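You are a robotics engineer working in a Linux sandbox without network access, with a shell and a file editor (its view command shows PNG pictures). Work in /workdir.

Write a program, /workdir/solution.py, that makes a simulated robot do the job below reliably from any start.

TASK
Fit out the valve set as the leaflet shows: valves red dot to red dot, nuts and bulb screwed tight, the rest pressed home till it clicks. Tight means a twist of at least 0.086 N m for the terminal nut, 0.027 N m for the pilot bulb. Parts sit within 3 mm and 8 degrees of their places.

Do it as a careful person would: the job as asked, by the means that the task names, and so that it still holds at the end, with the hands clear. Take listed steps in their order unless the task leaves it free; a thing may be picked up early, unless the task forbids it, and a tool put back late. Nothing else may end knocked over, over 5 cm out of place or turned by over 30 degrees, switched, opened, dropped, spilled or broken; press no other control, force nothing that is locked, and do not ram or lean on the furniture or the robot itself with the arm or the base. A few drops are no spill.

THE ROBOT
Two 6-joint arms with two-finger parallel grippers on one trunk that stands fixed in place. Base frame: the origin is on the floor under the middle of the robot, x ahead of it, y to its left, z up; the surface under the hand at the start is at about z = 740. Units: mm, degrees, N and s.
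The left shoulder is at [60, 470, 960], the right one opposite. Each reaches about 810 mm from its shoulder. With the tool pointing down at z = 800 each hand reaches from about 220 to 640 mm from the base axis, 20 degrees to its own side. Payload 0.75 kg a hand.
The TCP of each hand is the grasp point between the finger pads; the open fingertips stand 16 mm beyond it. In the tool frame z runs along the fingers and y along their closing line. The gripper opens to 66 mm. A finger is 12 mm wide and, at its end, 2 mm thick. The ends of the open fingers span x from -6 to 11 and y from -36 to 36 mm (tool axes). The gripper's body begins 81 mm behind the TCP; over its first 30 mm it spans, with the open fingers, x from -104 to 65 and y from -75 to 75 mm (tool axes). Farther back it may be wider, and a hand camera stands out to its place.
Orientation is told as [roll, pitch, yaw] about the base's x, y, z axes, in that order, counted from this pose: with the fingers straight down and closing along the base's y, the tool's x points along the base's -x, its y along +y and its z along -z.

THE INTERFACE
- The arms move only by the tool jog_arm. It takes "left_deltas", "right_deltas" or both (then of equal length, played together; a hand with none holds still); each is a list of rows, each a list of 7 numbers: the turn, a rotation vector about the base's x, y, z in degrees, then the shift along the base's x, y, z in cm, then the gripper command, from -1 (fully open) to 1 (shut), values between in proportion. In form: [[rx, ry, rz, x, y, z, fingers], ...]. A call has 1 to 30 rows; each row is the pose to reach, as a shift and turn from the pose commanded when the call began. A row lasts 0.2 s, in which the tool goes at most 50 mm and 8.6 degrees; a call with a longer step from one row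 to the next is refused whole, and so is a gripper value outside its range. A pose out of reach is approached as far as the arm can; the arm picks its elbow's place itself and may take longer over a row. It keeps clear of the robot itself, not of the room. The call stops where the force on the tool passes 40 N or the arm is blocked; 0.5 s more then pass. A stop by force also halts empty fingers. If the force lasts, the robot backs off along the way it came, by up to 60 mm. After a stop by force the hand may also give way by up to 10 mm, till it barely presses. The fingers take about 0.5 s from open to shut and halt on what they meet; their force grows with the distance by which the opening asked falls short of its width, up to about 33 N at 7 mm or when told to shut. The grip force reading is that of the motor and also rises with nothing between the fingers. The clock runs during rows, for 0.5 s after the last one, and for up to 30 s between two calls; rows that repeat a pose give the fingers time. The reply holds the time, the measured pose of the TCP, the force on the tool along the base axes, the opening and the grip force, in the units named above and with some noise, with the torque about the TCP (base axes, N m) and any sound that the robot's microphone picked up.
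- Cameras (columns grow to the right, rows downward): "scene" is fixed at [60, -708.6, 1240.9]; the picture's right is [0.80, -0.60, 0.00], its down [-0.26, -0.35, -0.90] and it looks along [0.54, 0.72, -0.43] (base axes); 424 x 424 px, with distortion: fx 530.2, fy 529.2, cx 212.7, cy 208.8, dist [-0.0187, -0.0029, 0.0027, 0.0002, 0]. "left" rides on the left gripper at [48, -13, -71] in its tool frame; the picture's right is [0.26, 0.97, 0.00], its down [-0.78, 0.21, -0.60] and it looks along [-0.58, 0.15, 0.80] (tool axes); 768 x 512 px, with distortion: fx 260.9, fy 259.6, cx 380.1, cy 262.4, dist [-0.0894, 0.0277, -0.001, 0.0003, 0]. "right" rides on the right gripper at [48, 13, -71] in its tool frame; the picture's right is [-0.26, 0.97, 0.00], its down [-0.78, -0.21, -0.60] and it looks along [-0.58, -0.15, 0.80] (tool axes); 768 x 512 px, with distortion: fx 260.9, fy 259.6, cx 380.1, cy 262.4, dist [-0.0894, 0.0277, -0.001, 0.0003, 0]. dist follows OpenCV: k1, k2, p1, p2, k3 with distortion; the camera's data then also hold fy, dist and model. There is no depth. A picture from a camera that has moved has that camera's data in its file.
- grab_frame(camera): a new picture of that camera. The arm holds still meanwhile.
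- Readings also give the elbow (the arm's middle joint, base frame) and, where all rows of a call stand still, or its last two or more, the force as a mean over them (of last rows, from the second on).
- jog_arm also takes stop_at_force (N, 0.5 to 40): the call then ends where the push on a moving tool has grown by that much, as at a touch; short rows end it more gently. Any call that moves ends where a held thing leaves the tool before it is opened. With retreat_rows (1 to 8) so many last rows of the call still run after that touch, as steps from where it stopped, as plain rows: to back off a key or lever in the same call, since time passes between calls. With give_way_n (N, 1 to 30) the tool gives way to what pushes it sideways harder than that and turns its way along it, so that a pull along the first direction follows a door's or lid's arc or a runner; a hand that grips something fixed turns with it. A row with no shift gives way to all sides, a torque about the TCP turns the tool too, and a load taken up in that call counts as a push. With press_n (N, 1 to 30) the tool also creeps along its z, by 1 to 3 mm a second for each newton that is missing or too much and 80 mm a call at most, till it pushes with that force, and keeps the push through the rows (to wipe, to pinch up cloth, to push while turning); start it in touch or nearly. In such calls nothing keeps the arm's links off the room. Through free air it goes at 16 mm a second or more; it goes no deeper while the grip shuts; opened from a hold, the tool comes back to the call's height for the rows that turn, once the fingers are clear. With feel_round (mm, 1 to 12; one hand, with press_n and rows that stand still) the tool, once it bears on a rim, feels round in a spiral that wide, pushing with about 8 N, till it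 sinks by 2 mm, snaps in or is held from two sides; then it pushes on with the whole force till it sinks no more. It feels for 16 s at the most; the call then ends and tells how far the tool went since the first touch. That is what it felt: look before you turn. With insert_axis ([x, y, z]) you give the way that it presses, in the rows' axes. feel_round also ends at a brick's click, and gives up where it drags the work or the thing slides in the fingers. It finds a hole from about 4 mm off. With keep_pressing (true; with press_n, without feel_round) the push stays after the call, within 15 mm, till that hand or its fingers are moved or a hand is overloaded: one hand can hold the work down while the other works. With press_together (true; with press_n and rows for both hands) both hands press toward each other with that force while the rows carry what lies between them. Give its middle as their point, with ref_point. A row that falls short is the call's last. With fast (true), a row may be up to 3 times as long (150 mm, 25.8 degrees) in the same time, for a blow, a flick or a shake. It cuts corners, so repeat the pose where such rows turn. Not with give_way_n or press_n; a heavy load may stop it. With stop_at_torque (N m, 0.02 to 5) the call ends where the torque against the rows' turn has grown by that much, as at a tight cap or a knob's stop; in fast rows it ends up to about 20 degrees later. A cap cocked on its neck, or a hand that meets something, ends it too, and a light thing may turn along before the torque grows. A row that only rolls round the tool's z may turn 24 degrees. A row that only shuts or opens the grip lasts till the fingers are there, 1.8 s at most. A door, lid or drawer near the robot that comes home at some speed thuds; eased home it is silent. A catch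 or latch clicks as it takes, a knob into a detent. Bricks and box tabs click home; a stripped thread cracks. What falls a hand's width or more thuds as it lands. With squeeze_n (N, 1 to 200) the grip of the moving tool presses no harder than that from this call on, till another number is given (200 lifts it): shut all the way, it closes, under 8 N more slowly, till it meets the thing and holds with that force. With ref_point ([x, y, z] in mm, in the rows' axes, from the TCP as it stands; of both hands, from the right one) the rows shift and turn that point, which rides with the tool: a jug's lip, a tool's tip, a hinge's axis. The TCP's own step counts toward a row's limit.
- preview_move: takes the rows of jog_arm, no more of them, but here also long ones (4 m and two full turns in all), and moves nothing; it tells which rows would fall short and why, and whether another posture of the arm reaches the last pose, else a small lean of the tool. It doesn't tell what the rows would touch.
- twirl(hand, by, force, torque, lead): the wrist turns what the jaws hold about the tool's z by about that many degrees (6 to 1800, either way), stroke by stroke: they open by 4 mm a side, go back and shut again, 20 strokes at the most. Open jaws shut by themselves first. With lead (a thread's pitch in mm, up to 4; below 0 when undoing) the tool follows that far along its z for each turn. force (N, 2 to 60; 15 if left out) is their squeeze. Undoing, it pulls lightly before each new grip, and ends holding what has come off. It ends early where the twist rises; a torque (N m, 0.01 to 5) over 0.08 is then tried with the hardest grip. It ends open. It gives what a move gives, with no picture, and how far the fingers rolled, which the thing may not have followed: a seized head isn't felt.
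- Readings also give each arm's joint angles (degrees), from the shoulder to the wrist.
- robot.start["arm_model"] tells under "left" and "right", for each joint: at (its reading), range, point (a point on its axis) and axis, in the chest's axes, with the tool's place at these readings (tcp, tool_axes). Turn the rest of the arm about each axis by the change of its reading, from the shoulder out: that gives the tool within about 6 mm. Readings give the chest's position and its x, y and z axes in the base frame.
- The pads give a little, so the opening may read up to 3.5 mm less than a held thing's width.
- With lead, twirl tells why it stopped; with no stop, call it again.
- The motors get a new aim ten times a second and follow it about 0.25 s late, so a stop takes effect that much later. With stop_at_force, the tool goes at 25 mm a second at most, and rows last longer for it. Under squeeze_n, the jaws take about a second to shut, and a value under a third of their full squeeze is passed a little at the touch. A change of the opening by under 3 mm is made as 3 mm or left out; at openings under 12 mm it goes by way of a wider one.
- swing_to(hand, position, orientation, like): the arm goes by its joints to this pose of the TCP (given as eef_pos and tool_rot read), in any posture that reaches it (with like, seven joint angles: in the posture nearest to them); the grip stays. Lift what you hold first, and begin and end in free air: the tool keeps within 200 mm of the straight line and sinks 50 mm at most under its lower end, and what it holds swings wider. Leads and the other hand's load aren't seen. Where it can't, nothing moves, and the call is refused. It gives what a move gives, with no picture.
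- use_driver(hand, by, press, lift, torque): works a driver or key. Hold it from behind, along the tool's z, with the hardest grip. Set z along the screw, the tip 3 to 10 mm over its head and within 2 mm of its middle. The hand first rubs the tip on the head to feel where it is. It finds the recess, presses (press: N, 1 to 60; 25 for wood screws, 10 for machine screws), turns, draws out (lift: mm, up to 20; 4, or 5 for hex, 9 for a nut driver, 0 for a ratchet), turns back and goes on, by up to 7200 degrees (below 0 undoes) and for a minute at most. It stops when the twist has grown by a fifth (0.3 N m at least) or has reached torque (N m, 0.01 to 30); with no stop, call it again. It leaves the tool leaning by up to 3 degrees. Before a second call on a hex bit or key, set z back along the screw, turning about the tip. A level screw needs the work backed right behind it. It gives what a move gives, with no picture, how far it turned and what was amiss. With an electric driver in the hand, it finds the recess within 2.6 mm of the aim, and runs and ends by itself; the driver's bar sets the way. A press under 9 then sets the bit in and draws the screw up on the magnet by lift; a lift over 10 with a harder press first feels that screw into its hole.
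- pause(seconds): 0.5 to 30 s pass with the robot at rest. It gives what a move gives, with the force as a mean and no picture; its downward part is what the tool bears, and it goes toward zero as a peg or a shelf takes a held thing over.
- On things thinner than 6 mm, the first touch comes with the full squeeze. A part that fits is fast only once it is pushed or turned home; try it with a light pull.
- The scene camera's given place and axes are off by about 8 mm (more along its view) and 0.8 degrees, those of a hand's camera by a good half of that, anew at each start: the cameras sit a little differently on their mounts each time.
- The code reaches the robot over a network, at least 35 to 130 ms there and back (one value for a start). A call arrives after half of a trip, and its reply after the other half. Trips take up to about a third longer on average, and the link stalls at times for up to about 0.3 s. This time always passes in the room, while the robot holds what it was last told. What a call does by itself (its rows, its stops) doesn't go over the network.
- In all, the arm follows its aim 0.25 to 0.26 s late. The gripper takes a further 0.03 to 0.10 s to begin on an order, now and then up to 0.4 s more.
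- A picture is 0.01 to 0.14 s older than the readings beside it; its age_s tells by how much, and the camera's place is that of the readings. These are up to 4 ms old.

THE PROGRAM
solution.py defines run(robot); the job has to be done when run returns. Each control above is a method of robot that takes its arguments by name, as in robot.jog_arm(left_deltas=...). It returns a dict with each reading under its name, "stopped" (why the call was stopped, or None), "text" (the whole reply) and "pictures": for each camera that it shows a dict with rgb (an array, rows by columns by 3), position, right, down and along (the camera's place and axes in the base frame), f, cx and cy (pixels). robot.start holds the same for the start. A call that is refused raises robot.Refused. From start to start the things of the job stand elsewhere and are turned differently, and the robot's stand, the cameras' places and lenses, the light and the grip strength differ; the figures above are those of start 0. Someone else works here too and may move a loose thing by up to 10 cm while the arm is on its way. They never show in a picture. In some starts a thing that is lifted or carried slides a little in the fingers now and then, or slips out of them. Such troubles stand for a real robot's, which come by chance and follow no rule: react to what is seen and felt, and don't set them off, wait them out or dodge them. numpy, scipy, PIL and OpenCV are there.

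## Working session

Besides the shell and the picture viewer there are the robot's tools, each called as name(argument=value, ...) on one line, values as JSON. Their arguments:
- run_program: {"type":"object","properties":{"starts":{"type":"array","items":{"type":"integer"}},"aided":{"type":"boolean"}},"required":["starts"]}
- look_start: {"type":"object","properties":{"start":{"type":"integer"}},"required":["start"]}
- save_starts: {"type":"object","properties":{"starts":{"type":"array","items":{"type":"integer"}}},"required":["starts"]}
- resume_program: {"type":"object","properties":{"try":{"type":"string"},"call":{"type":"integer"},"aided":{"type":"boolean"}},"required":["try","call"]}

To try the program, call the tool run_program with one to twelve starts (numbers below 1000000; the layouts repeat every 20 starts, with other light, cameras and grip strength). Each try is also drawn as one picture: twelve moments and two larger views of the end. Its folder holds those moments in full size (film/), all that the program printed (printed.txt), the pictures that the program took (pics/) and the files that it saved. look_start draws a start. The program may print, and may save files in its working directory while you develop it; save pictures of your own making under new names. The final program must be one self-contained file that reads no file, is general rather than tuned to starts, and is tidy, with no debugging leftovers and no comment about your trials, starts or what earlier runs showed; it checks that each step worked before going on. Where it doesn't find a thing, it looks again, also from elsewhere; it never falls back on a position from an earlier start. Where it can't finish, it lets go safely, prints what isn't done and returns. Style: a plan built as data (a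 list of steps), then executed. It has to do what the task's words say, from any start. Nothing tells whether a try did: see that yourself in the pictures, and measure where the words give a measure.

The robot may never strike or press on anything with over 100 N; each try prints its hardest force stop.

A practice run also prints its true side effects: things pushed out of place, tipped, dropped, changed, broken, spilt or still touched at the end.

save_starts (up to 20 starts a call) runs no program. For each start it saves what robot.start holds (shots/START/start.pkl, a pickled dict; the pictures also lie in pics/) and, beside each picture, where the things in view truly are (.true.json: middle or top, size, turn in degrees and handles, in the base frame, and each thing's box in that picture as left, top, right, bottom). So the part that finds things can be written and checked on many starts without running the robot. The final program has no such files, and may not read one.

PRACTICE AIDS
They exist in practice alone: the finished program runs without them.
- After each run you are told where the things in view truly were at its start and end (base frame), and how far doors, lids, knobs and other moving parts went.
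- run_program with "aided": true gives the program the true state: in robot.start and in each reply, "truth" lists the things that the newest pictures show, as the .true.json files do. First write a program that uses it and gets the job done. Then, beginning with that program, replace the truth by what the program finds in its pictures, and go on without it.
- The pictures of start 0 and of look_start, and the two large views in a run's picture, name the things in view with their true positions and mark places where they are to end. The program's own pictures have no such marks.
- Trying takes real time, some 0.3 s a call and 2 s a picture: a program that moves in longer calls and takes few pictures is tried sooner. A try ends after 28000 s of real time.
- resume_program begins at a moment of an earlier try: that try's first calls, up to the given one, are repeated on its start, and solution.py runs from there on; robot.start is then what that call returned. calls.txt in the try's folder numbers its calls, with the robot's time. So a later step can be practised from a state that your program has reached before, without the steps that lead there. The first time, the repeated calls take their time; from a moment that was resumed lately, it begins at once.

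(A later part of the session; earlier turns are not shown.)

```bash
cd /workdir; cat src/50_world.py src/60_planner.py
```

```text
# ----------------------------------------------------------------------------------------
# Where things truly are. One Kalman filter holds the arms' reading errors and the places
# of the case, the board and the rack; each part rides on one of these or on a hand.
# ----------------------------------------------------------------------------------------
ARM_DOUBT = np.r_[0.5, 0.5, 0.5, 1.5, 1.5, 3.5, [3.0] * 3, [1.0] * 3, [0.3] * 3, [0.3] * 3, [0.12] * 3]
LOCAL = slice(15, 21)


@dataclass(eq=False)
class Thing:
    name: str
    shape: Shape
    parent: object = None
    at: np.ndarray = field(default_factory=pose)
    kind: object = None


def sweep(picture, camera, shape, at, radius, yaws, pitch=1.4, keep=6):
    """Slides and turns a shape over the table in a view from straight above; the likeliest poses."""
    middle, size = at[:3, 3], norm(shape.solids[:, :3].max(0) - shape.solids[:, :3].min(0)) / 2 + 40
    count = 2 * int((radius + size + 30) / pitch)
    view = pose(camera[:3, 3], np.diag([1.0, -1.0, -1.0]))
    focus = (camera[2, 3] - middle[2]) / pitch
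    centre = count / 2 - carry(inverse(view), middle)[:2] / pitch
    rays = np.dstack([(np.indices((count, count)).T - centre) / focus, np.ones((count, count))]).astype('f4')
    pixels = picture.project(rays @ (view[:3, :3].T @ camera[:3, :3]).astype('f4'))
    top = Picture(dict(rgb=picture.sample(pixels).astype('u1'), f=focus, cx=centre[0], cy=centre[1],
                       position=view[:3, 3], right=view[:3, 0], down=view[:3, 1], along=view[:3, 2]))
    maps = top.edge_maps() * picture.shows(pixels, 8)[::2, ::2]
    steps = np.arange(-radius, radius + 1, 2.2 * pitch, dtype='f4')
    found = []
    for yaw in yaws:
        turned = pose(middle, rz(yaw) @ at[:3, :3])
        outline = Outline(top, shape, inverse(view) @ turned, [], -UP, spacing=5.0)
        use = np.arange(0, outline.count, outline.count // 200 + 1)
        scale = focus / 2 / carry(outline.at, outline.points[use])[:, 2:]
        x, y = (np.clip(outline.pixels[use, k, None] / 2 + 0.25 + sign * scale * steps, 0, count // 2 - 1).astype(int)
                for k, sign in ((0, 1), (1, -1)))
        plane = np.round(np.arctan2(*outline.normal[use].T[::-1]) / np.pi * 8).astype(int) % 8
        merit = np.zeros((len(steps), len(steps)), 'f4')
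        for k, weight in enumerate(outline.weight[use] / outline.weight[use].sum()):
            merit += weight * maps[plane[k]][y[k]][:, x[k]]
        peaks = np.argwhere(merit == cv2.dilate(merit, np.ones((5, 5), 'u1')))
        for row, column in peaks[np.argsort(-merit[tuple(peaks.T)])[:keep]]:
            found.append((merit[row, column], shifted(turned, (steps[column], steps[row], 0))))
    return [at for _, at in sorted(found, key=lambda pair: -pair[0])[:keep]]


class World:
    def __init__(self, robot, stands, parts):
        self.robot, self.stands, self.parts = robot, stands, parts
        self.arms = {side: Arm(robot, side) for side in ('left', 'right')}
        self.slots, self.last_look, doubts = {}, {}, []
        for owner in [*self.arms.values(), *stands.values()]:
            doubt = ARM_DOUBT if isinstance(owner, Arm) else [100, 100, 0.5, 30]
            self.slots[owner] = np.arange(len(doubts), len(doubts) + len(doubt))
            doubts += list(doubt)
        self.state, self.variance = np.zeros(len(doubts)), np.diag(np.square(doubts))
        self.mount_fits = {arm: [] for arm in self.arms.values()}

    def tool(self, arm, q=None, state=None):
        """The tool's true pose at the joint readings q."""
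        errors = (self.state if state is None else state)[self.slots[arm]]
        q = arm.joints if q is None else q
        return twisted(shifted(arm.forward(q + errors[:6]), errors[6:9]), errors[9:15] + errors[LOCAL])

    def joints(self, arm, tool, near=None):
        """The joint readings at which the tool truly has this pose."""
        errors = self.state[self.slots[arm]]
        plain = shifted(tool, -errors[6:9]) @ inverse(twisted(pose(), errors[9:15] + errors[LOCAL]))
        return arm.solve(plain, arm.joints if near is None else near) - errors[:6]

    def camera(self, arm, state=None):
        return self.tool(arm, state=state) @ arm.mount

    def pose(self, thing, state=None):
        if isinstance(thing, Arm):
            return self.tool(thing, state=state)
        if thing in self.slots:
            x, y, z, yaw = (self.state if state is None else state)[self.slots[thing]]
            return pose(thing.at[:3, 3] + (x, y, z), rz(yaw) @ thing.at[:3, :3])
        return thing.at if thing.parent is None else self.pose(thing.parent, state) @ thing.at

    def attach(self, part, parent, at=None):
        """Lets a part, at that pose in the base frame, ride on another parent."""
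        at = self.pose(part) if at is None else at
        part.parent, part.at = parent, at if parent is None else inverse(self.pose(parent)) @ at

    def laden(self, stand, without=None):
        riders = [(part.shape, part.at) for part in self.parts.values() if part.parent is stand and part is not without]
        return Shape.joined([(stand.shape, pose())] + riders)

    def others(self, arm, *left_out):
        """All that may hide or lie behind something, in the frame of the arm's camera."""
        into = inverse(self.camera(arm))
        things = [*self.stands.values(), *self.parts.values()]
        return [(jaws_shape(round(arm.width, 1)), inverse(arm.mount))] + [
            (thing.shape, into @ self.pose(thing)) for thing in things
            if thing not in left_out and thing.parent not in left_out]

    def look(self, arm):
        picture = Picture(self.robot.grab_frame(camera=arm.side)['pictures'][arm.side])
        arm.settle_reading(picture.told @ inverse(arm.told_mount))
        local = self.slots[arm][LOCAL]
        kept = 0.93 * np.exp(-norm(arm.joints - self.last_look.get(arm, arm.joints)) / 30)
        self.state[local] *= kept
        self.variance[local] *= kept
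        self.variance[:, local] *= kept
        self.variance[local, local] += (1 - kept ** 2) * ARM_DOUBT[LOCAL] ** 2
        self.last_look[arm] = arm.joints
        return picture

    def calibrate(self, arm, picture):
        """Finds from the fingers' edges how the camera sits on its mount; tells whether it is sure."""
        prior, jaws, up = inverse(arm.told_mount), jaws_shape(round(arm.width, 1)), picture.told[2, :3]
        spread = adjoint(arm.told_mount) @ np.diag([3.5, 3.5, 6, 0.4, 0.4, 0.4])
        fits = self.mount_fits[arm]
        sure = any(fit.support > 0.7 for fit in fits)
        start = inverse(arm.mount) if sure else locate(picture, jaws, prior, spread, [], up, 2500, len(fits)).at
        fit = refine(picture, jaws, start, prior, spread, [], up)
        fits.append(Fit(fit.at, fit.information, fit.support, fit.count, fit.score))
        best = max(fits, key=lambda f: f.support)
        use = [f for f in fits if f.support > best.support - 0.15 and norm(twist_between(best.at, f.at)) < 2]
        weights = [f.information + np.linalg.inv(spread @ spread.T) for f in use]
        pull = sum(weight @ twist_between(best.at, f.at) for weight, f in zip(weights, use))
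        arm.mount = inverse(twisted(best.at, np.linalg.solve(sum(weights), pull)))
        return best.support > 0.7

    def _expect(self, arm, stand, state):
        """The stand's pose in the camera, and how its twist depends on the state."""
        seen = lambda s: inverse(self.camera(arm, s)) @ self.pose(stand, s)
        at, slope = seen(state), np.zeros((6, len(state)))
        for k in np.r_[self.slots[arm], self.slots[stand]]:
            slope[:, k] = twist_between(at, seen(state + 0.01 * (np.arange(len(state)) == k))) * 100
        return at, slope

    def _learn(self, arm, stand, fit):
        noise = np.linalg.inv(fit.information + 1e-4 * np.eye(6)) + np.diag([0.08] * 3 + [0.04] * 3) ** 2
        state = self.state
        for _ in range(3):
            at, slope = self._expect(arm, stand, state)
            gain = self.variance @ slope.T @ np.linalg.inv(slope @ self.variance @ slope.T + noise)
            step = self.state + gain @ (twist_between(at, fit.at) + slope @ (state - self.state)) - state
            state = state + step
            if abs(step).max() < 0.5:
                break
        self.state, self.variance = state, self.variance - gain @ slope @ self.variance
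        self.variance = (self.variance + self.variance.T) / 2

    def track(self, arm, picture, stand, without=None):
        """Fits a stand near where it is thought to be and learns from it; False if it is in view but not there."""
        at, slope = self._expect(arm, stand, self.state)
        shape, others = self.laden(stand, without), self.others(arm, stand)
        if without is not None and without.parent is stand:
            others.append((without.shape, at @ without.at))
        best, slots = None, self.slots[stand]
        for creep in (0.12, 4.0):
            variance = self.variance.copy()
            variance[slots, slots] += (creep * np.array([1, 1, 0, 0.35])) ** 2
            spread = np.linalg.cholesky(2 * slope @ variance @ slope.T + np.diag([0.5] * 3 + [0.25] * 3) ** 2)
            fit = locate(picture, shape, at, spread, others, self.camera(arm)[2, :3])
            note('track', picture, stand.name, fit, twist_between(at, fit.at))
            if best is None or fit.support > best[0].support + 0.06:
                best = fit, variance
            if fit.count < 60:
                return True
            if fit.support > 0.46:
                break
        if best[0].support < 0.35:
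            return False
        self.variance = best[1]
        self._learn(arm, stand, best[0])
        return True

    def find(self, arm, picture, stand, radius, yaws):
        """Searches a picture widely for a stand, forgetting where it was; tells whether it was found."""
        camera, shape = self.camera(arm), self.laden(stand)
        others, fits = self.others(arm, *self.stands.values()), []
        for at in sweep(picture, camera, shape, self.pose(stand), radius, yaws):
            at = inverse(camera) @ at
            spread = np.diag([3.5, 3.5, 0, 1.8, 1.8, 2.2])
            spread[:3, 2] = 9 * unit(inverse(at)[:3, 3])
            fit = locate(picture, shape, at, spread, others, camera[2, :3])
            fits.append(refine(picture, shape, fit.at, fit.at, spread, others, camera[2, :3]))
            if fits[-1].support > 0.55:
                break
        fit = max(fits, key=lambda f: f.support * (f.count >= 80))
        note('find', picture, stand.name, fit, [round(f.support, 2) for f in fits])
        if fit.support < 0.4 or fit.count < 80:
            return False
        at, slots = camera @ fit.at, self.slots[stand]
        stand.at = pose((*at[:2, 3], TABLE), rz(heading(at[:, 0])))
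        slots = slots[[0, 1, 3]]
        self.state[slots], self.variance[slots], self.variance[:, slots] = 0, 0, 0
        self.variance[slots, slots] = 50 ** 2
        self._learn(arm, stand, fit)
        return True
# ----------------------------------------------------------------------------------------
# Choosing grasps and ways. Most sockets lie beyond the reach of an upright tool, so the
# hand takes each part at the lean that it will need when it sets the part down.
# ----------------------------------------------------------------------------------------
STRAIGHT_WRIST = np.array([0, 0, 0, 0, 70, 0])
PAD, TIP = 3.0, 16.5                    # tool x of the pads' middle, tool z of the fingertips
ANY_TURN = tuple(range(0, 360, 15))


@dataclass(eq=False)
class Kind:
    """How a sort of part is held and fitted; heights count from the part's underside."""
    width: float                        # between the jaws
    tips: float                         # height of the fingertips
    bite: float                         # from the fingertips up to the gripped point
    top: float                          # height of its top
    entry: float                        # height over its seat at which it first meets the case
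    caught: float                       # height over its seat below which it is surely on or in its socket
    turns: tuple = ANY_TURN             # turns that leave the part looking the same
    closing: tuple = (0,)               # the jaws' closing line, as turns from the part's y
    room: float = 14.0                  # how much wider than the part the jaws open
    rolls: bool = False                 # whether it is round about the closing line
    stands: bool = True                 # whether it can be stood on the table
    squeeze: float = 200.0              # N; this much is no limit
    strokes: tuple = (0,)               # degrees by which it may be screwed on with one grip, the best first
    twist: float = 0.0                  # N m at which it is tight


@dataclass
class Grasp:
    cost: float
    arm: Arm
    pick: np.ndarray                    # the tool's pose in the frame of the part as it lies
    place: np.ndarray                   # the tool's pose in the frame of the seat
    stroke: float = 0.0


def hold(kind, heading_, lean):
    """The tool's pose in a part's frame; a positive lean lowers the camera's side."""
    height = kind.top / 2 if kind.rolls else kind.tips + kind.bite * np.cos(lean * RAD) + 5 * abs(np.sin(lean * RAD))
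    return pose((0, 0, height), rz(heading_) @ ry(-lean) @ DOWN) @ pose((-PAD, 0, kind.bite - TIP))


@functools.lru_cache(maxsize=32)
def hand_points(sign, width):
    """Points all over the gripper, in the tool's frame."""
    points, along = [], np.linspace(0, 1, 16)[:, None] ** 1.4
    for side in (-1, 1):
        inner, back = finger_corners(side, width)
        ridges = np.array([a + along * (b - a) for a, b in (inner[[0, 4]], inner[[1, 2]], back[[1, 2]], back[[0, 4]])])
        points += [*ridges, *(ridges + np.roll(ridges, 1, 0)) / 2]
        points.append(list(itertools.product((16, 27), side * (width / 2 + np.array([8, 17, 27])), (-41, -50, -60))))
    for x, y, z in (((-30, -15, 0, 14, 28), np.linspace(-75, 75, 11), (-74, -100)),
                    ((44, 55, 66), -13 * sign + np.array([-11, 0, 11]), (-68, -80, -94)),
                    ((-104, -80, -55), (-26, 0, 26), (-92, -118, -145)),
                    ((-35, 0, 35), (-35, 0, 35), (-125, -150, -175, -200))):
        points.append(list(itertools.product(x, y, z)))
    return np.concatenate(points)


class Planner:
    def __init__(self, world):
        self.world = world

    def obstacles(self, *left_out):
        things = [*self.world.stands.values(), *self.world.parts.values()]
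        return Shape.joined([(thing.shape, self.world.pose(thing)) for thing in things
                             if thing not in left_out and not isinstance(thing.parent, Arm)], edges=False)

    @staticmethod
    def clearance(obstacles, points):
        return min([points[:, 2].min() - TABLE] + [obstacles.distance(points[k:k + 150], 12.0)
                                                   for k in range(0, len(points), 150)])

    def strain(self, arm, tool):
        """How awkward a pose is for an arm; infinite where it cannot work there."""
        if arm.stretch(tool) > 610:
            return np.inf
        q = self.world.joints(arm, tool, STRAIGHT_WRIST)
        stretch = arm.stretch(arm.forward(q))
        if stretch > 594 or abs(q[4]) < 9 or (q < JOINT_RANGE[0]).any() or (q > JOINT_RANGE[1] - 2).any():
            return np.inf
        return (max(0, stretch - 556) / 15) ** 2 + (max(0, 30 - abs(q[4])) / 11) ** 2 + (q[3] / 110) ** 2 + (q[5] / 130) ** 2

    def crowding(self, arm, tool, width, obstacles, rises=(0, 14, 32)):
        points = carry(tool, hand_points(arm.sign, round(width)))
        gap = min(self.clearance(obstacles, points + rise * UP) for rise in rises)
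        return np.inf if gap < 1.0 else (max(0, 6 - gap) / 2.2) ** 2

    def best_hold(self, arm, kind, at, holds, obstacles, bound, stroke=0.0):
        """The least (cost, hold) below bound among some holds on a part at this pose, where a stroke begins."""
        best, turned = (bound, None), [at @ pose(axes=rz(a)) for a in sorted({stroke / 2, 0, -stroke / 2})]
        strains = [max(self.strain(arm, a @ h) for a in turned) + extra for extra, h in holds]
        for k in np.argsort(strains):
            if strains[k] >= best[0]:
                break
            cost = strains[k] + max(self.crowding(arm, a @ holds[k][1], kind.width + kind.room, obstacles) for a in turned)
            if cost < best[0]:
                best = (cost, pose(axes=rz(stroke / 2)) @ holds[k][1])
        return best

    def grasp(self, part, source, seat, bound=60.0, kind=None):
        """The easiest way for one hand to bring a part from source to seat, or None."""
        kind, obstacles, best = kind or part.kind, self.obstacles(part), Grasp(bound, None, None, None)
        price = lambda lean: (lean / 22) ** 2 + (0.6 if lean < 0 else 0)
        families = sorted(((price(lean) + 2 * k, stroke, [(0, hold(kind, closing + yaw, lean)) for yaw in kind.turns])
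                           for lean in range(-64, 65, 4) for closing in kind.closing
                           for k, stroke in enumerate(kind.strokes)), key=lambda family: family[0])
        if kind.rolls:
            families = [(0, 0, [(cost / 2, h) for cost, _, holds in families for _, h in holds])]
        for (cost, stroke, holds), arm in itertools.product(families, self.world.arms.values()):
            if cost >= best.cost:
                break
            if max(norm(at[:3, 3] - arm.shoulder) for at in (source, seat)) > 830:
                continue
            placing, place = self.best_hold(arm, kind, seat, holds, obstacles, best.cost - cost, stroke)
            if place is not None:
                picking, pick = self.best_hold(arm, kind, source, holds, obstacles, best.cost - cost - placing)
                if pick is not None:
                    best = Grasp(cost + placing + picking, arm, pick, place, stroke)
        return best if best.arm else None

    def fingertips_on(self, part, seat):
        """How a hand best stands on a seated part: (arm, opening, tool in the seat's frame, touching point)."""
        kind = replace(part.kind, width=0.4 * part.kind.width, room=0, tips=part.kind.top, bite=0, rolls=False)
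        grasp = self.grasp(part, seat, seat, kind=kind)
        if grasp is None:
            raise Trouble(f'the top of the {part.name} is out of reach')
        point = np.array([PAD + np.clip(-35 * grasp.place[2, 0], -4.9, 4.9), 0, TIP])
        return grasp.arm, kind.width, pose(kind.top * UP, grasp.place[:3, :3]) @ pose(-point), point

    def by_way_of_table(self, part, source, seat, bound=60.0):
        """A free spot on the table from which another grasp gets the part to its seat: (grasp, spot) or None."""
        obstacles, case = self.obstacles(part), self.world.pose(self.world.stands['case'])
        spots = [np.array([x, case[1, 3] + y, TABLE]) for y in (0, -50, 50) for x in (case[0, 3] - 175, 290)]
        ring = np.array([(55 * np.cos(a), 55 * np.sin(a), 10) for a in np.arange(24) * np.pi / 12] + [(0, 0, 10)])
        best = None
        for spot in [spot for spot in spots if obstacles.distance(spot + ring) > 5][:3]:
            for yaw in (0,) if part.kind.turns == ANY_TURN else (0, 45, -45):
                rest = pose(spot, rz(yaw) @ seat[:3, :3])
                onward = self.grasp(part, rest, seat, bound=bound)
                first = onward and self.grasp(part, source, rest, bound=bound - onward.cost)
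                if first:
                    bound, best = first.cost + onward.cost - 0.5, (first, rest)
            if best:
                return best

    def within_reach(self, arm, tool, pivot):
        """The pose, leant about a point of the tool toward the shoulder by as much as it takes to reach it."""
        point = carry(tool, pivot)
        for _ in range(8):
            if arm.stretch(arm.forward(self.world.joints(arm, tool))) < 598:
                return tool
            tool = pose(point, turn(unit(np.cross(arm.shoulder - point, tool[:3, 2])))) @ pose(-point) @ tool
        raise Trouble('the place is out of reach with this grip')

    def raised(self, arm, tool, rise, near):
        """The joints for a pose lifted by rise, drawn in toward the shoulder if need be."""
        tool = shifted(tool, rise * UP)
        inward = unit((arm.shoulder - tool[:3, 3]) * [1, 1, 0])
        for _ in range(40):
            q = self.world.joints(arm, tool, near)
            if arm.stretch(arm.forward(q)) < 601:
                break
            tool = shifted(tool, 2 * inward)
        return q

    def way(self, arm, q):
        """How far to rise here, and how far above the goal to arrive, for a clear swing between."""
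        obstacles, here, there = self.obstacles(), self.world.tool(arm), self.world.tool(arm, q)
        points = hand_points(arm.sign, round(arm.width))[::2]
        if arm.held:
            points = np.r_[points, carry(arm.held.at, arm.held.shape.edges[::5, :3])]
        for level in min(here[2, 3], there[2, 3]) + np.arange(0, 281, 35):
            rises = [max(0, level - tool[2, 3]) for tool in (here, there)]
            a, b = self.raised(arm, here, rises[0], arm.joints), self.raised(arm, there, rises[1], q)
            steps = np.linspace(0, 1, 3 + int(abs(b - a).max() / 2.5))
            if all(self.clearance(obstacles, carry(self.world.tool(arm, a + (b - a) * s), points)) > 11 for s in steps):
                break
        return rises
```

```bash
cd /workdir; cat src/70_hands.py src/80_fitter.py src/90_plan.py
```

```text
# ----------------------------------------------------------------------------------------
# Moving and looking
# ----------------------------------------------------------------------------------------
FINGERTIPS = np.array([PAD, 0, TIP])


def leaning(place, heading_, lean):
    return pose(place, rz(heading_) @ ry(-lean) @ DOWN)


def above(at, height):
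    return shifted(at, height * UP)


class Hands:
    def __init__(self, world):
        self.world, self.planner, self.case = world, Planner(world), world.stands['case']

    def glide(self, arm, tool, step=14.0):
        """A straight move to a true pose."""
        start = self.world.tool(arm)
        twist, path = twist_between(start, tool), [arm.joints]
        count = int(max(norm(twist[:3]) / step, norm(twist[3:]) / 5)) + 1
        for k in range(1, count + 1):
            path.append(self.planner.raised(arm, twisted(start, twist * k / count), 0, path[-1]))
        stopped = arm.trace(path[1:])
        note('glide', 'err', (self.world.tool(arm) - tool)[:3, 3], 'rot', turn_of(self.world.tool(arm)[:3, :3] @ tool[:3, :3].T), 'q', arm.joints, 'e', arm.joints - arm.aim)
        if stopped:
            raise Trouble(f'the {arm.side} arm was {stopped}')

    def rise(self, arm, height):
        self.glide(arm, above(self.world.tool(arm), height), step=20.0)

    def settle(self, arm, tool, point, tolerance=1.0):
        """Brings a point of the tool to where it is at that pose; returns by how much it is off."""
        for _ in range(2):
            self.glide(arm, tool)
            miss = carry(self.world.tool(arm), point) - carry(tool, point)
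            if norm(miss[:2]) < tolerance and abs(miss[2]) < 2 * tolerance:
                break
        return miss

    def swivel(self, arm, axis, grip, angle, **options):
        """Turns the tool about the z of the pose axis; grip is its pose there at the angle 0."""
        path, start = [arm.joints], heading((inverse(axis) @ self.world.tool(arm) @ inverse(grip))[:, 0])
        for a in np.linspace(start, angle, int(abs(angle - start) / 7) + 2):
            path.append(self.world.joints(arm, axis @ pose(axes=rz(a)) @ grip, path[-1]))
        return arm.trace(path[1:], **options)

    def travel(self, arm, tool):
        """Goes to a pose by a clear way."""
        q = self.planner.raised(arm, tool, 0, STRAIGHT_WRIST)
        here, there = self.planner.way(arm, q)
        if here > 1:
            self.rise(arm, here)
        stopped = arm.swing(self.planner.raised(arm, tool, there, q))
        if stopped:
            raise Trouble(f'the {arm.side} arm was {stopped}')
        if there > 1:
            self.glide(arm, tool)

    def stand_by(self, arm):
        home = leaning((330, 330 * arm.sign, 990), 0, 0)
        if norm((self.world.tool(arm) - home)[:3, 3]) > 60:
            self.travel(arm, home)

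    def make_room_for(self, arm):
        for other in self.world.arms.values():
            if other is not arm:
                self.stand_by(other)

    def find_stand(self, arm, stand):
        """Searches for a stand from above, from several sides if need be."""
        middle = self.world.pose(stand)[:3, 3]
        for back, aside, height in ((110, 0, 1000), (150, 70, 1000), (90, -70, 1020), (170, 0, 950)):
            place = min(middle[0] - back, 440), middle[1] + aside + 50 * arm.sign * (stand is self.case), height
            self.travel(arm, leaning(place, 0, 8))
            picture = self.world.look(arm)
            if not arm.held:
                self.world.calibrate(arm, picture)
            if self.world.find(arm, picture, stand, 130, np.arange(-42, 43, 3.5)):
                return
        raise Trouble(f'the {stand.name} was not found')

    def survey(self, first_looks, close_looks):
        """Finds the stands, and learns how the cameras sit and how the arms' readings err."""
        world = self.world
        for side, name in first_looks:
            self.find_stand(world.arms[side], world.stands[name])
        for rounds in range(3):
            sure = {}
            for side, names, place, heading_, lean in close_looks:
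                arm = world.arms[side]
                self.make_room_for(arm)
                self.travel(arm, leaning(carry(world.pose(world.stands[names[0]]), place), heading_ + 20 * rounds, lean))
                picture = world.look(arm)
                sure[side] = world.calibrate(arm, picture)
                for name in names:
                    world.track(arm, picture, world.stands[name])
            if all(sure.values()):
                return

    def look(self, arm, stand, without=None):
        """A new picture, in which the stand has to be where it was."""
        picture = self.world.look(arm)
        if not self.world.track(arm, picture, stand, without):
            self.find_stand(arm, stand)
            raise Trouble(f'the {stand.name} had to be found again')
        return picture

    def fit_part(self, arm, picture, part, *spreads):
        """Fits a part round its pose, within ever wider spreads until it fits well; returns (support, pose)."""
        camera, best = self.world.camera(arm), None
        prior, others = inverse(camera) @ self.world.pose(part), self.world.others(arm, part)
        for spread in spreads:
            fit = locate(picture, part.shape, prior, spread, others, camera[2, :3])
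            note('part', picture, part.name, fit, 'score', fit.score, twist_between(prior, fit.at))
            if best is None or fit.support > best.support + 0.08:
                best = fit
            if best.support > 0.5:
                break
        return best.support, camera @ best.at

    def look_at_held(self, arm, stand):
        """Looks how the held part sits in the fingers, in which it may have slid."""
        part, picture = arm.held, self.look(arm, stand)
        into = adjoint(inverse(part.at) @ pose(FINGERTIPS - 2 * UP))
        support, at = self.fit_part(arm, picture, part, into @ np.diag([0.8, 0.4, 0.8, 1, 3, 1]),
                                    into @ np.diag([2.5, 0.5, 3, 1.5, 9, 1.5]))
        self.world.attach(part, arm, at)
        return support
# ----------------------------------------------------------------------------------------
# The actions that a step of the plan is made of. Each checks its own result.
# ----------------------------------------------------------------------------------------
# Where to try for a socket, in mm from where it is seen; the hand looks again before every third try.
PROBES = [(0, 0)] * 3 + [radius * rz(angle)[:2, 0] for radius, first in ((1.2, 0), (0.6, 30), (2.2, 30))
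                         for angle in first + np.array([0, 120, 240, 60, 180, 300])]


class Fitter(Hands):
    grasp = None                        # by which the part of the present step was taken

    def seat(self, step):
        return self.world.pose(self.case) @ pose(np.add(step.seat, (0, 0, PANEL)))

    def offset(self, part, seat):
        """By how much the middle of a part is off its place on that seat."""
        at, middle = inverse(seat) @ self.world.pose(part), part.kind.top / 2 * UP
        note('STATE', at[:3, 3], 'tilt', at[:2, 2] / RAD, 'yaw', heading(at[:, 0]))
        return carry(at, middle) - middle

    def sight(self, arm, part):
        """Looks where a part that is to be picked up stands."""
        before = self.world.pose(part)
        picture = self.look(arm, part.parent or self.case, without=part)
        support, at = self.fit_part(arm, picture, part, np.diag([1.5, 1.5, 0.3, 0.3, 0.3, 2]),
                                    np.diag([6, 6, 0.5, 0.5, 0.5, 8]))
        if support < 0.25:
            raise Trouble(f'the {part.name} is not where it was')
        self.world.attach(part, part.parent, at)
        if norm((at - before)[:3, 3]) > 12:
            raise Trouble(f'the {part.name} has been moved')

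    def pick(self, part, grasp):
        world, arm, kind, stand = self.world, grasp.arm, part.kind, part.parent or self.case
        goal = lambda: world.pose(part) @ grasp.pick
        tallest = max(world.pose(p)[2, 3] + p.kind.top for p in world.parts.values() if p.parent is part.parent)
        self.make_room_for(arm)
        arm.open(kind.width + kind.room)
        self.travel(arm, above(goal(), max(26, tallest + 12 - carry(goal(), FINGERTIPS)[2])))
        self.sight(arm, part)
        self.glide(arm, above(goal(), 16))
        self.sight(arm, part)
        if self.settle(arm, goal(), FINGERTIPS)[2] > 4.5:
            raise Trouble(f'the fingers did not get down beside the {part.name}')
        arm.open(0, squeeze_n=kind.squeeze)
        note('closed', arm.width)
        if not -4.5 < arm.width - kind.width < 1.5:
            raise Trouble(f'the fingers did not close on the {part.name}')
        world.attach(part, arm)
        part.at = shifted(part.at, (0, -carry(part.at, kind.top / 2 * UP)[1], 0)) @ grasp.pick @ inverse(grasp.place)
        arm.held, self.grasp = part, grasp
        self.rise(arm, 28)
        self.look_at_held(arm, stand)

    def let_go(self, arm, parent, at):
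        part, arm.held = arm.held, None
        arm.relax()
        arm.open(part.kind.width + part.kind.room)
        self.world.attach(part, parent, at)

    def stand_down(self, arm, spot):
        """Stands the held part on the table."""
        part = arm.held
        goal = lambda: spot @ inverse(part.at)
        self.travel(arm, above(goal(), 26))
        self.look_at_held(arm, self.case)
        self.settle(arm, above(goal(), 4), part.at[:3, 3])
        for depth in (1.5, 4):
            self.glide(arm, above(goal(), -depth))
            if self.offset(part, spot)[2] < 1:
                break
        at = self.world.pose(part)
        self.let_go(arm, None, pose((*at[:2, 3], TABLE), rz(heading(at[:, 0]))))
        self.rise(arm, 35)

    def fetch(self, step):
        """Takes the part up so that it can be fitted, standing it on the table once if that is easier."""
        part, planner = self.world.parts[step.name], self.planner
        if isinstance(part.parent, Arm):
            return
        grasp = planner.grasp(part, self.world.pose(part), self.seat(step))
        if grasp is None or (grasp.cost > 8 and part.parent and part.kind.stands):
            detour = planner.by_way_of_table(part, self.world.pose(part), self.seat(step), grasp.cost - 3 if grasp else 60)
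            if detour:
                note('via table', detour[0].arm.side, detour[0].cost)
                self.pick(part, detour[0])
                self.stand_down(detour[0].arm, detour[1])
                grasp = planner.grasp(part, self.world.pose(part), self.seat(step))
        if grasp is None:
            raise Trouble(f'the {part.name} is out of reach')
        note('grasp', grasp.arm.side, grasp.cost, -np.arcsin(grasp.place[2, 0]) / RAD, grasp.stroke)
        self.pick(part, grasp)

    def insert(self, step):
        """Lowers the held part into its socket or onto its post, as far as it goes freely."""
        part = self.world.parts[step.name]
        arm, kind = part.parent, part.kind
        goal = lambda height, probe=(0, 0): self.seat(step) @ pose((*probe, height)) @ inverse(part.at)
        near = lambda *where: self.planner.within_reach(arm, goal(*where), part.at[:3, 3])
        self.travel(arm, goal(kind.entry + 28))
        self.look_at_held(arm, self.case)
        arm.sounds = ''
        for count, probe in enumerate(PROBES):
            if count % 3 == 0:
                self.glide(arm, near(kind.entry + 7))
                self.look_at_held(arm, self.case)
            self.glide(arm, near(kind.entry + 2.5, probe))
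            for aimed in (*np.arange(kind.entry - 3, 1, -3.5), -1):
                self.glide(arm, near(aimed, probe))
                off = self.offset(part, self.seat(step))
                if off[2] > aimed + 2.4:
                    break
            if off[2] < kind.caught and norm(off[:2]) < 3.5:
                return
            note('missed', off)
        raise Trouble(f'the {part.name} does not go in')

    def push(self, arm, tool, point, most):
        """Pushes straight down, harder and harder, until it clicks or that point of the tool sinks past its place."""
        for force in range(10, most + 1, 4):
            height = (carry(self.world.tool(arm), point) - carry(tool, point))[2]
            note('push', force, height, arm.force)
            if arm.clicked() or height < -3:
                break
            if arm.bear_down(self.world.joints(arm, above(tool, height - 0.5)), point, force):
                break

    def press(self, step):
        """Presses the part home till it clicks: in the grip, or else with the fingertips from above."""
        part, seat = self.world.parts[step.name], self.seat(step)
        arm = part.parent
        tool = self.planner.within_reach(arm, seat @ inverse(part.at), part.at[:3, 3])
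        self.push(arm, tool, carry(part.at, part.kind.top / 2 * UP), 30)
        note('pressed', self.offset(part, seat), arm.sounds)
        self.let_go(arm, self.case, seat)
        self.rise(arm, 30)
        for _ in range(3):
            if arm.clicked():
                return
            arm, opening, tool, point = self.planner.fingertips_on(part, self.seat(step))
            self.make_room_for(arm)
            self.travel(arm, above(self.seat(step) @ tool, 28))
            arm.open(opening)
            arm.sounds = ''
            self.look(arm, self.case, without=part)
            tool = self.seat(step) @ tool
            self.settle(arm, above(tool, part.kind.caught + 2), point)
            for height in np.arange(part.kind.caught - 2, -2, -3):
                self.glide(arm, above(tool, height))
                if (carry(self.world.tool(arm), point) - carry(tool, point))[2] > height + 2:
                    break
            self.push(arm, tool, point, 46)
            arm.relax()
            self.rise(arm, 30)
        if not arm.clicked():
            raise Trouble(f'the {part.name} does not click home')

    def lay(self, step):
        arm = self.world.parts[step.name].parent
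        self.let_go(arm, self.case, self.seat(step))
        self.rise(arm, 30)

    def seen_seated(self, arm, step):
        """Where the part is seen to sit, in the frame of its seat."""
        part = self.world.parts[step.name]
        picture = self.look(arm, self.case, without=part)
        support, at = self.fit_part(arm, picture, part, np.diag([0.4, 0.4, 2.5, 1.5, 1.5, 1.5]))
        return support, inverse(self.seat(step)) @ at

    def screw(self, step):
        part, grasp = self.world.parts[step.name], self.grasp
        arm, kind = part.parent, part.kind
        self.swivel(arm, above(self.seat(step), self.offset(part, self.seat(step))[2]), inverse(part.at), -grasp.stroke, push=4)
        self.let_go(arm, self.case, self.seat(step))
        down = 0
        for k in range(45):
            self.swivel(arm, self.seat(step), grasp.place, 0)
            if k % 2 == 0:
                support, at = self.seen_seated(arm, step)
                note('HEIGHT', k, at[2, 3])
                down += at[2, 3] < 0.7
            if down >= 4:
                break
            arm.open(0, squeeze_n=kind.squeeze)
            stopped = self.swivel(arm, self.seat(step), grasp.place, -grasp.stroke, push=1.5)
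            note('stroke', k, 'tz', arm.torque[2], 'e6', (arm.joints - arm.aim)[5], 'z', (inverse(self.seat(step)) @ self.world.tool(arm))[2, 3] - grasp.place[2, 3], 'w', arm.width)
            arm.open(kind.width + kind.room)
        getattr(self, 'experiment', lambda *a: 0)(step, arm, grasp)
        self.rise(arm, 30)
# ----------------------------------------------------------------------------------------
# The job
# ----------------------------------------------------------------------------------------
RESISTOR = Kind(width=42.2, tips=2, bite=3.5, top=12, entry=6, caught=7.5, turns=(0, 180), closing=(90,), room=10,
                rolls=True, stands=False)
BULB = Kind(width=16, tips=17, bite=5, top=34, entry=10, caught=6.5, room=10, squeeze=12, strokes=(90, 70, 50),
            twist=0.027, stands=False)
STRAP = Kind(width=12.5, tips=0.5, bite=6, top=8.5, entry=11.3, caught=3, turns=(0, 180))
NUT = Kind(width=18.7, tips=4.5, bite=4, top=11.2, entry=9.8, caught=7, room=10, squeeze=24, strokes=(70, 55, 40),
           twist=0.086)
KNOB = Kind(width=20.7, tips=3.5, bite=4.5, top=17.3, entry=12, caught=8.5)
WHEEL = Kind(width=28.6, tips=7, bite=4, top=20, entry=19.6, caught=14)
CONDENSER = Kind(width=16.2, tips=22, bite=8, top=44.6, entry=11, caught=8.5, turns=(0, 180), closing=(90,),
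    stands=False)
COIL = Kind(width=14.5, tips=56, bite=8, top=76.4, entry=11.5, caught=9, turns=(0, 180), closing=(90,),
    stands=False)
VALVE = Kind(width=39.5, tips=55, bite=8, top=84, entry=12, caught=9.5, turns=(0,), closing=ANY_TURN, room=12)


@dataclass
class Step:
    name: str
    kind: Kind
    shape: Shape
    stand: str                          # what the part lies on at first
    store: tuple                        # its place there
    seat: tuple                         # its place on the case, the height counted from the panel
    actions: tuple                      # names of the Fitter's actions


PRESS, SCREW, LAY = (('fetch', 'insert', last) for last in ('press', 'screw', 'lay'))
PLAN = [
    Step('resistor', RESISTOR, resistor_shape(), 'board', (-25.9, 30.9, 7.8), (26, 2, 4), PRESS),
    Step('pilot bulb', BULB, bulb_shape(), 'board', (34, -19, 8), (124, 2, 2.9), SCREW),
    Step('copper strap', STRAP, strap_shape(), 'board', (-26, -19, 16), (103, -60, 11.6), LAY),
    Step('left nut', NUT, nut_shape(), 'board', (-30, -100, 8), (80, -60, 13.1), SCREW),
    Step('right nut', NUT, nut_shape(), 'board', (30, -100, 8), (126, -60, 13.1), SCREW),
    Step('left knob', KNOB, knob_shape(), 'board', (-30, -59, 8), (-4, -60, 1.9), PRESS),
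    Step('right knob', KNOB, knob_shape(), 'board', (30, -59, 8), (34, -60, 1.9), PRESS),
    Step('left wheel', WHEEL, wheel_shape(), 'board', (-30, 95, 8), (-115, -58, 1.9), PRESS),
    Step('right wheel', WHEEL, wheel_shape(), 'board', (30, 95, 8), (-57, -58, 1.9), PRESS),
    Step('condenser', CONDENSER, condenser_shape(), 'board', (32.1, 31, 10), (78, 2, 1), PRESS),
    Step('green coil', COIL, coil_shape(GREEN), 'rack', (-33.15, -75, 8), (-74, 2, 1), PRESS),
    Step('yellow coil', COIL, coil_shape(YELLOW), 'rack', (-33.15, 0, 8), (-28, 2, 1), PRESS),
    Step('red coil', COIL, coil_shape(CRIMSON), 'rack', (-33.15, 75, 8), (-120, 2, 1), PRESS),
    Step('third valve', VALVE, valve_shape(MIRROR), 'rack', (25, -96, 8), (36, 60.3, 1), PRESS),
    Step('second valve', VALVE, valve_shape(MIRROR), 'rack', (25, -32, 8), (-36, 60.3, 1), PRESS),
    Step('blue valve', VALVE, valve_shape(BLUE), 'rack', (25, 32, 8), (108, 60.3, 1), PRESS),
    Step('first valve', VALVE, valve_shape(MIRROR), 'rack', (25, 96, 8), (-108, 60.3, 1), PRESS),
]

# Each stand: its shape and about where to begin looking for it.
STANDS = {'rack': (rack_shape(), (520, 250)), 'board': (board_shape(), (520, -280)), 'case': (case_shape(), (520, -10))}
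FIRST_LOOKS = [('left', 'rack'), ('right', 'board'), ('right', 'case')]
# The hand, the stands it sees, and its place over the first of them, its heading and its lean.
CLOSE_LOOKS = [('right', ('case', 'board'), (60, -70, 170), 30, 20),
               ('right', ('board', 'case'), (0, -30, 150), 0, 0),
               ('left', ('case', 'rack'), (-60, -70, 170), -30, 20),
               ('left', ('rack', 'case'), (0, -70, 190), 0, 0)]


def furnish(robot):
    stands = {name: Thing(name, shape, at=pose((*place, TABLE), rz(-90))) for name, (shape, place) in STANDS.items()}
    parts = {step.name: Thing(step.name, step.shape, stands[step.stand], pose(step.store), step.kind) for step in PLAN}
    return World(robot, stands, parts)
```

```bash
cd /workdir; cat dev/debug.py dev/build.py dev/x6.py dev/sub.py dev/steps.sh dev/brief.sh; cat dev/ov.py; ls dev runs
```

```text
import time, pickle, os, sys
np.set_printoptions(precision=2,suppress=True,linewidth=220)
_LOG=open('log.txt','w',buffering=1) if os.path.basename(os.getcwd())!='workdir' else sys.stdout
_N=dict(call=0,ov=0,t=0.0); CALLS=[]
def _fmt(a):
    if isinstance(a,Fit): return 'sup %.2f n %d'%(a.support,a.count)
    if isinstance(a,(float,np.floating)): return '%.2f'%a
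    if isinstance(a,Thing): return a.name
    return str(a)
def overlay(pic,fits,name):
    im=cv2.resize((((pic.rgb/255.)**.7)*255).astype('u1'),None,fx=2,fy=2,interpolation=cv2.INTER_CUBIC)
    for o in fits:
        if o.outline is None: continue
        px=pic.project(carry(o.at,o.outline.points))
        for p,t,n in zip(px,o.trust,o.outline.normal):
            a=((p+.5)*2-.5); d=n[::-1]*[-1,1]*1.2
            cv2.line(im,tuple(((a-d)*16).astype(int)),tuple(((a+d)*16).astype(int)),(0,255,0) if t>.15 else (255,0,255),1,cv2.LINE_AA,4)
    os.makedirs('ov',exist_ok=True); cv2.imwrite('ov/%s.jpg'%name,im[::-1,::-1,::-1],[cv2.IMWRITE_JPEG_QUALITY,88])
def note(tag,*args):
    if args and isinstance(args[0],Picture):
        pic=args[0]; args=args[1:]; pic.fits=getattr(pic,'fits',[])+[a for a in args if isinstance(a,Fit)]
        pic.tag=getattr(pic,'tag','%04d'%_N['call']); overlay(pic,pic.fits,pic.tag)
    print('  [%d] %s'%(_N['call'],tag),*map(_fmt,args),file=_LOG)
class Spy:
    def __init__(s,robot): s._r=robot; s.start=robot.start; s.Refused=robot.Refused; s.last=robot.start
    def __getattr__(s,name):
        f=getattr(s._r,name)
        def call(**kw):
            try: r=f(**kw)
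            except s.Refused as e:
                print('REFUSED',name,e,file=_LOG); raise
            _N['call']+=1; _N['pics']=_N.get('pics',0)+(name=='grab_frame')
            if 'truth' in r: s.truth=r['truth']
            if 'time' in r:
                k=kw.get('hand') or ('left' if 'left_deltas' in kw else 'right'); s.last=r
                extra=[l for l in r['text'].split('\n') if l and not l.startswith(('left_','right_','time','chest','left joints','right joints','truth'))]
                opt={a:b for a,b in kw.items() if a not in('hand','left_deltas','right_deltas','position','orientation','like')}
                print('%d %s %s%s t%.1f'%(_N['call'],name[:5],k[0],len(kw.get(k+'_deltas',[])) or '',r['time']),r[k+'_eef_pos'],'F',r[k+'_ft_force'],'T',r[k+'_wrist_torque'],'w',r[k+'_grip_width'],r[k+'_grasp_force'],opt or '',r['stopped'] or '',extra or '',file=_LOG)
            return r
        return call
def snapshot(W,full=False):
    name=lambda p: None if p is None else getattr(p,'side',None) or p.name
    d=dict(call=_N['call'],state=W.state.copy(),arms={s:dict(mount=a.mount,told_mount=a.told_mount,aim=a.aim,joints=a.joints,width=a.width,fingers=a.fingers,held=name(a.held),last=W.last_look.get(a)) for s,a in W.arms.items()},
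           things={t.name:(name(t.parent),t.at) for t in [*W.stands.values(),*W.parts.values()]})
    if full: d['variance']=W.variance.copy()
    return d
def restore(W,d):
    get=lambda n: None if n is None else {**W.arms,**W.stands,**W.parts}[n]
    W.state=d['state'].copy()
    if 'variance' in d: W.variance=d['variance'].copy()
    for s,v in d['arms'].items():
        a=W.arms[s]; a.mount,a.told_mount,a.aim,a.joints,a.width,a.fingers,a.held=[v[k] for k in('mount','told_mount','aim','joints','width','fingers')]+[get(v['held'])]
        W.mount_fits[a]=[Fit(inverse(a.mount),np.eye(6)*100,.8,100,10)]
        if v['last'] is not None: W.last_look[a]=v['last']
    for n,(p,at) in d['things'].items(): get(n).parent,get(n).at=get(p),at
if _LOG is not sys.stdout:
    _fit_part=Hands.fit_part
    def _spy_fit(self,arm,picture,part,*spreads):
        r=_fit_part(self,arm,picture,part,*spreads)
        with open('snaps.pkl','ab') as f: pickle.dump(dict(snapshot(self.world),side=arm.side,part=part.name,result=r,why=sys._getframe(1).f_code.co_name,pic=_N.get('pics',0)),f)
        return r
    Hands.fit_part=_spy_fit
def begin(robot,resume=None):
    """resume=(run,step name)"""
    if resume:
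        d=pickle.load(open('/workdir/runs/%s/step_%s.pkl'%resume,'rb')); robot.start=dict(robot.start,pictures=pickle.load(open('/workdir/shots/0/start.pkl','rb'))['pictures'])
    F=Fitter(furnish(robot))
    if resume: restore(F.world,d); _N['call']=d['call']
    else: F.survey(FIRST_LOOKS,CLOSE_LOOKS)
    return F
def mark(F,st):
    note('=====',st.name); pickle.dump(snapshot(F.world,True),open('step_%s.pkl'%st.name,'wb'))
import glob,sys,re
extra=sys.argv[1:]
src=sorted(glob.glob('/workdir/src/*.py'))
text='\n\n'.join(open(f).read().strip('\n')+'\n' for f in src)
if extra==['final']:
    text=''.join(l for l in text.splitlines(True) if not l.strip().startswith('note('))
else:
    text+='\n\n'+open('/workdir/dev/debug.py').read()
    for f in extra: text+='\n\n'+open('/workdir/dev/'+f).read()
    text+='\n_run=run\ndef run(robot):\n    c=time.process_time()\n    try: _run(Spy(robot))\n    finally: print("cpu %.0f calls %d"%(time.process_time()-c,_N["call"]))\n'
compile(text,'solution.py','exec'); open('/workdir/solution.py','w').write(text); print(len(text.splitlines()),'lines')
def experiment(self,step,arm,grasp):
    kind=step.kind
    if step.name=='right nut': return
    def stroke(sq,**o):
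        if sq: arm.open(0,squeeze_n=sq)
        s=self.swivel(arm,self.seat(step),grasp.place,-grasp.stroke,**o); t=[arm.torque[2]]
        if not s:
            for _ in range(2): arm.send([arm.aim]); t.append(arm.torque[2])
        note('EXP',sq,o,'tz',np.array(t),'e6',(arm.joints-arm.aim)[5],'turned',heading((inverse(self.seat(step))@self.world.tool(arm)@inverse(grasp.place))[:,0]),'w',arm.width,bool(s),arm.sounds)
        if sq: arm.open(kind.width+kind.room)
        self.swivel(arm,self.seat(step),grasp.place,0)
    for _ in range(3): stroke(0)
    for sq in ((8,12,18,24,200) if kind is BULB else (12,18,24,200)):
        stroke(sq); stroke(sq)
    note('HEIGHT',self.seen_seated(arm,step)[1][2,3])
Fitter.experiment=experiment
def run(robot):
    F=begin(robot)
    for st in PLAN:
        mark(F,st)
        for a in st.actions: getattr(F,a)(st)
        note('SEATED',*(lambda s,at:(s,twist_between(pose(),at)))(*F.seen_seated(F.grasp.arm,st)))
    for a in F.world.arms.values(): F.stand_by(a)
def sub(f,a,b):
    f='/workdir/'+f; s=open(f).read(); assert s.count(a)==1,(f,a,s.count(a)); open(f,'w').write(s.replace(a,b))
def between(f,a,b,new):
    f='/workdir/'+f; s=open(f).read(); i=s.index(a); j=s.index(b,i) if b else len(s); open(f,'w').write(s[:i]+new+s[j:])
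#!/bin/bash
# one line for each step
grep -E "=====|\] (grasp|via|closed|missed|pressed|SEATED|push|TROUBLE|tight|seek)|heard|stopped|REFUSED" /workdir/runs/$1/log.txt | sed -E 's/^ *\[([0-9]+)\] =====/\n\1/; s/^ *\[[0-9]+\] //; s/^[0-9]+ (jog_a|swing).*(heard: [a-z, ]+).*/<\2>/; s/^[0-9]+ (jog_a|swing).*(stopped[^(]*\([a-z ]*\): [^(;]{0,60}).*/<\2>/; s/^push ([0-9]+) (-?[0-9]+\.[0-9]).*/p\1:\2/; s/^missed.*/m/; s/([0-9]\.[0-9])[0-9]/\1/g; s/grasp //; s/heard: //g; s/ +/ /g' | tr '\n' ' ' | sed 's/  /\n/g' | cut -c1-${2:-260}; echo
#!/bin/bash
# brief.sh run [from] [to]: the log without routine lines
grep -v -E "glide|track|^[0-9]+ (jog_a|swing).* w [0-9.]+ [0-9.-]+ +(\['stops so far[^']*'\])?$" /workdir/runs/$1/log.txt | sed -e "s/'stops so far[^']*'//; s/  */ /g" | cut -c1-${2:-200}
import sys,cv2,numpy as np,glob,os
# ov.py run tag... [crop=x,y,w,h] [cols=n] [raw] ; crops in 768x512 px of the flipped picture
run=sys.argv[1]; tags=[a for a in sys.argv[2:] if '=' not in a]; o=dict(a.split('=') for a in sys.argv[2:] if '=' in a)
x,y,w,h=map(int,o.get('crop','234,130,300,300').split(',')); cols=int(o.get('cols',3)); sc=float(o.get('s',1.6)); ims=[]
calls=[l.split() for l in open('/workdir/runs/%s/calls.txt'%run) if l[0].isdigit()]
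for t in tags:
    if t.endswith('r'):
        k=sum(1 for c in calls if c[-1]=='grab_frame' and int(c[0])<=int(t[:-1])); f=sorted(g for g in glob.glob('/workdir/runs/%s/pics/*.png'%run) if not os.path.basename(g).startswith('000'))[k-1]
        im=cv2.imread(f)[::-1,::-1]; im=(((im/255.)**.7)*255).astype('u1')[y:y+h,x:x+w]
    else: im=cv2.imread('/workdir/runs/%s/ov/%04d.jpg'%(run,int(t)))[2*y:2*(y+h),2*x:2*(x+w)]
    im=cv2.resize(im,(int(w*sc),int(h*sc)),interpolation=cv2.INTER_CUBIC if sc>=2 or t.endswith('r') else cv2.INTER_AREA); cv2.putText(im,t,(3,14),0,.5,(0,255,255)); ims.append(im)
while len(ims)%cols: ims.append(ims[0]*0)
cv2.imwrite('/workdir/v.png',np.vstack([np.hstack(ims[k:k+cols]) for k in range(0,len(ims),cols)]))
dev:
ba.py
ba2.json
ba2.py
board1.pkl
brief.sh
build.py
case1.pkl
case2.pkl
case3.pkl
debug.py
err1.pkl
geo.py
jaw1.pkl
jaw2.pkl
kin.py
kin0.py
lib.py
lib2.py
models.py
mont.py
ov.py
plot.py
rack1.pkl
rect.py
src_ctx4
steps.sh
sub.py
t1.py
t10.py
t11.py
t12.py
t13.py
t14.py
t15.py
t16.py
t17.py
t18.py
t19.py
t2.py
t20.py
t21.py
t22.py
t23.py
t3.py
t4.py
t5.py
t6.py
t7.py
t8.py
t9.py
x1.py
x2.py
x3.py
x4.py
x4a.py
x5.py
x6.py
x7.py
x_base.py

runs:
002_start6
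003_start0
004_start0
005_start14
006_start14
007_start114
007_start14
007_start34
007_start54
007_start74
007_start94
008_start0
008_start14
008_start2
009_start14
010_start14
011_start14
012_start14
013_start14
013_start17
014_start22
014_start23
014_start28
014_start34
014_start37
015_start22
015_start28
015_start37
```

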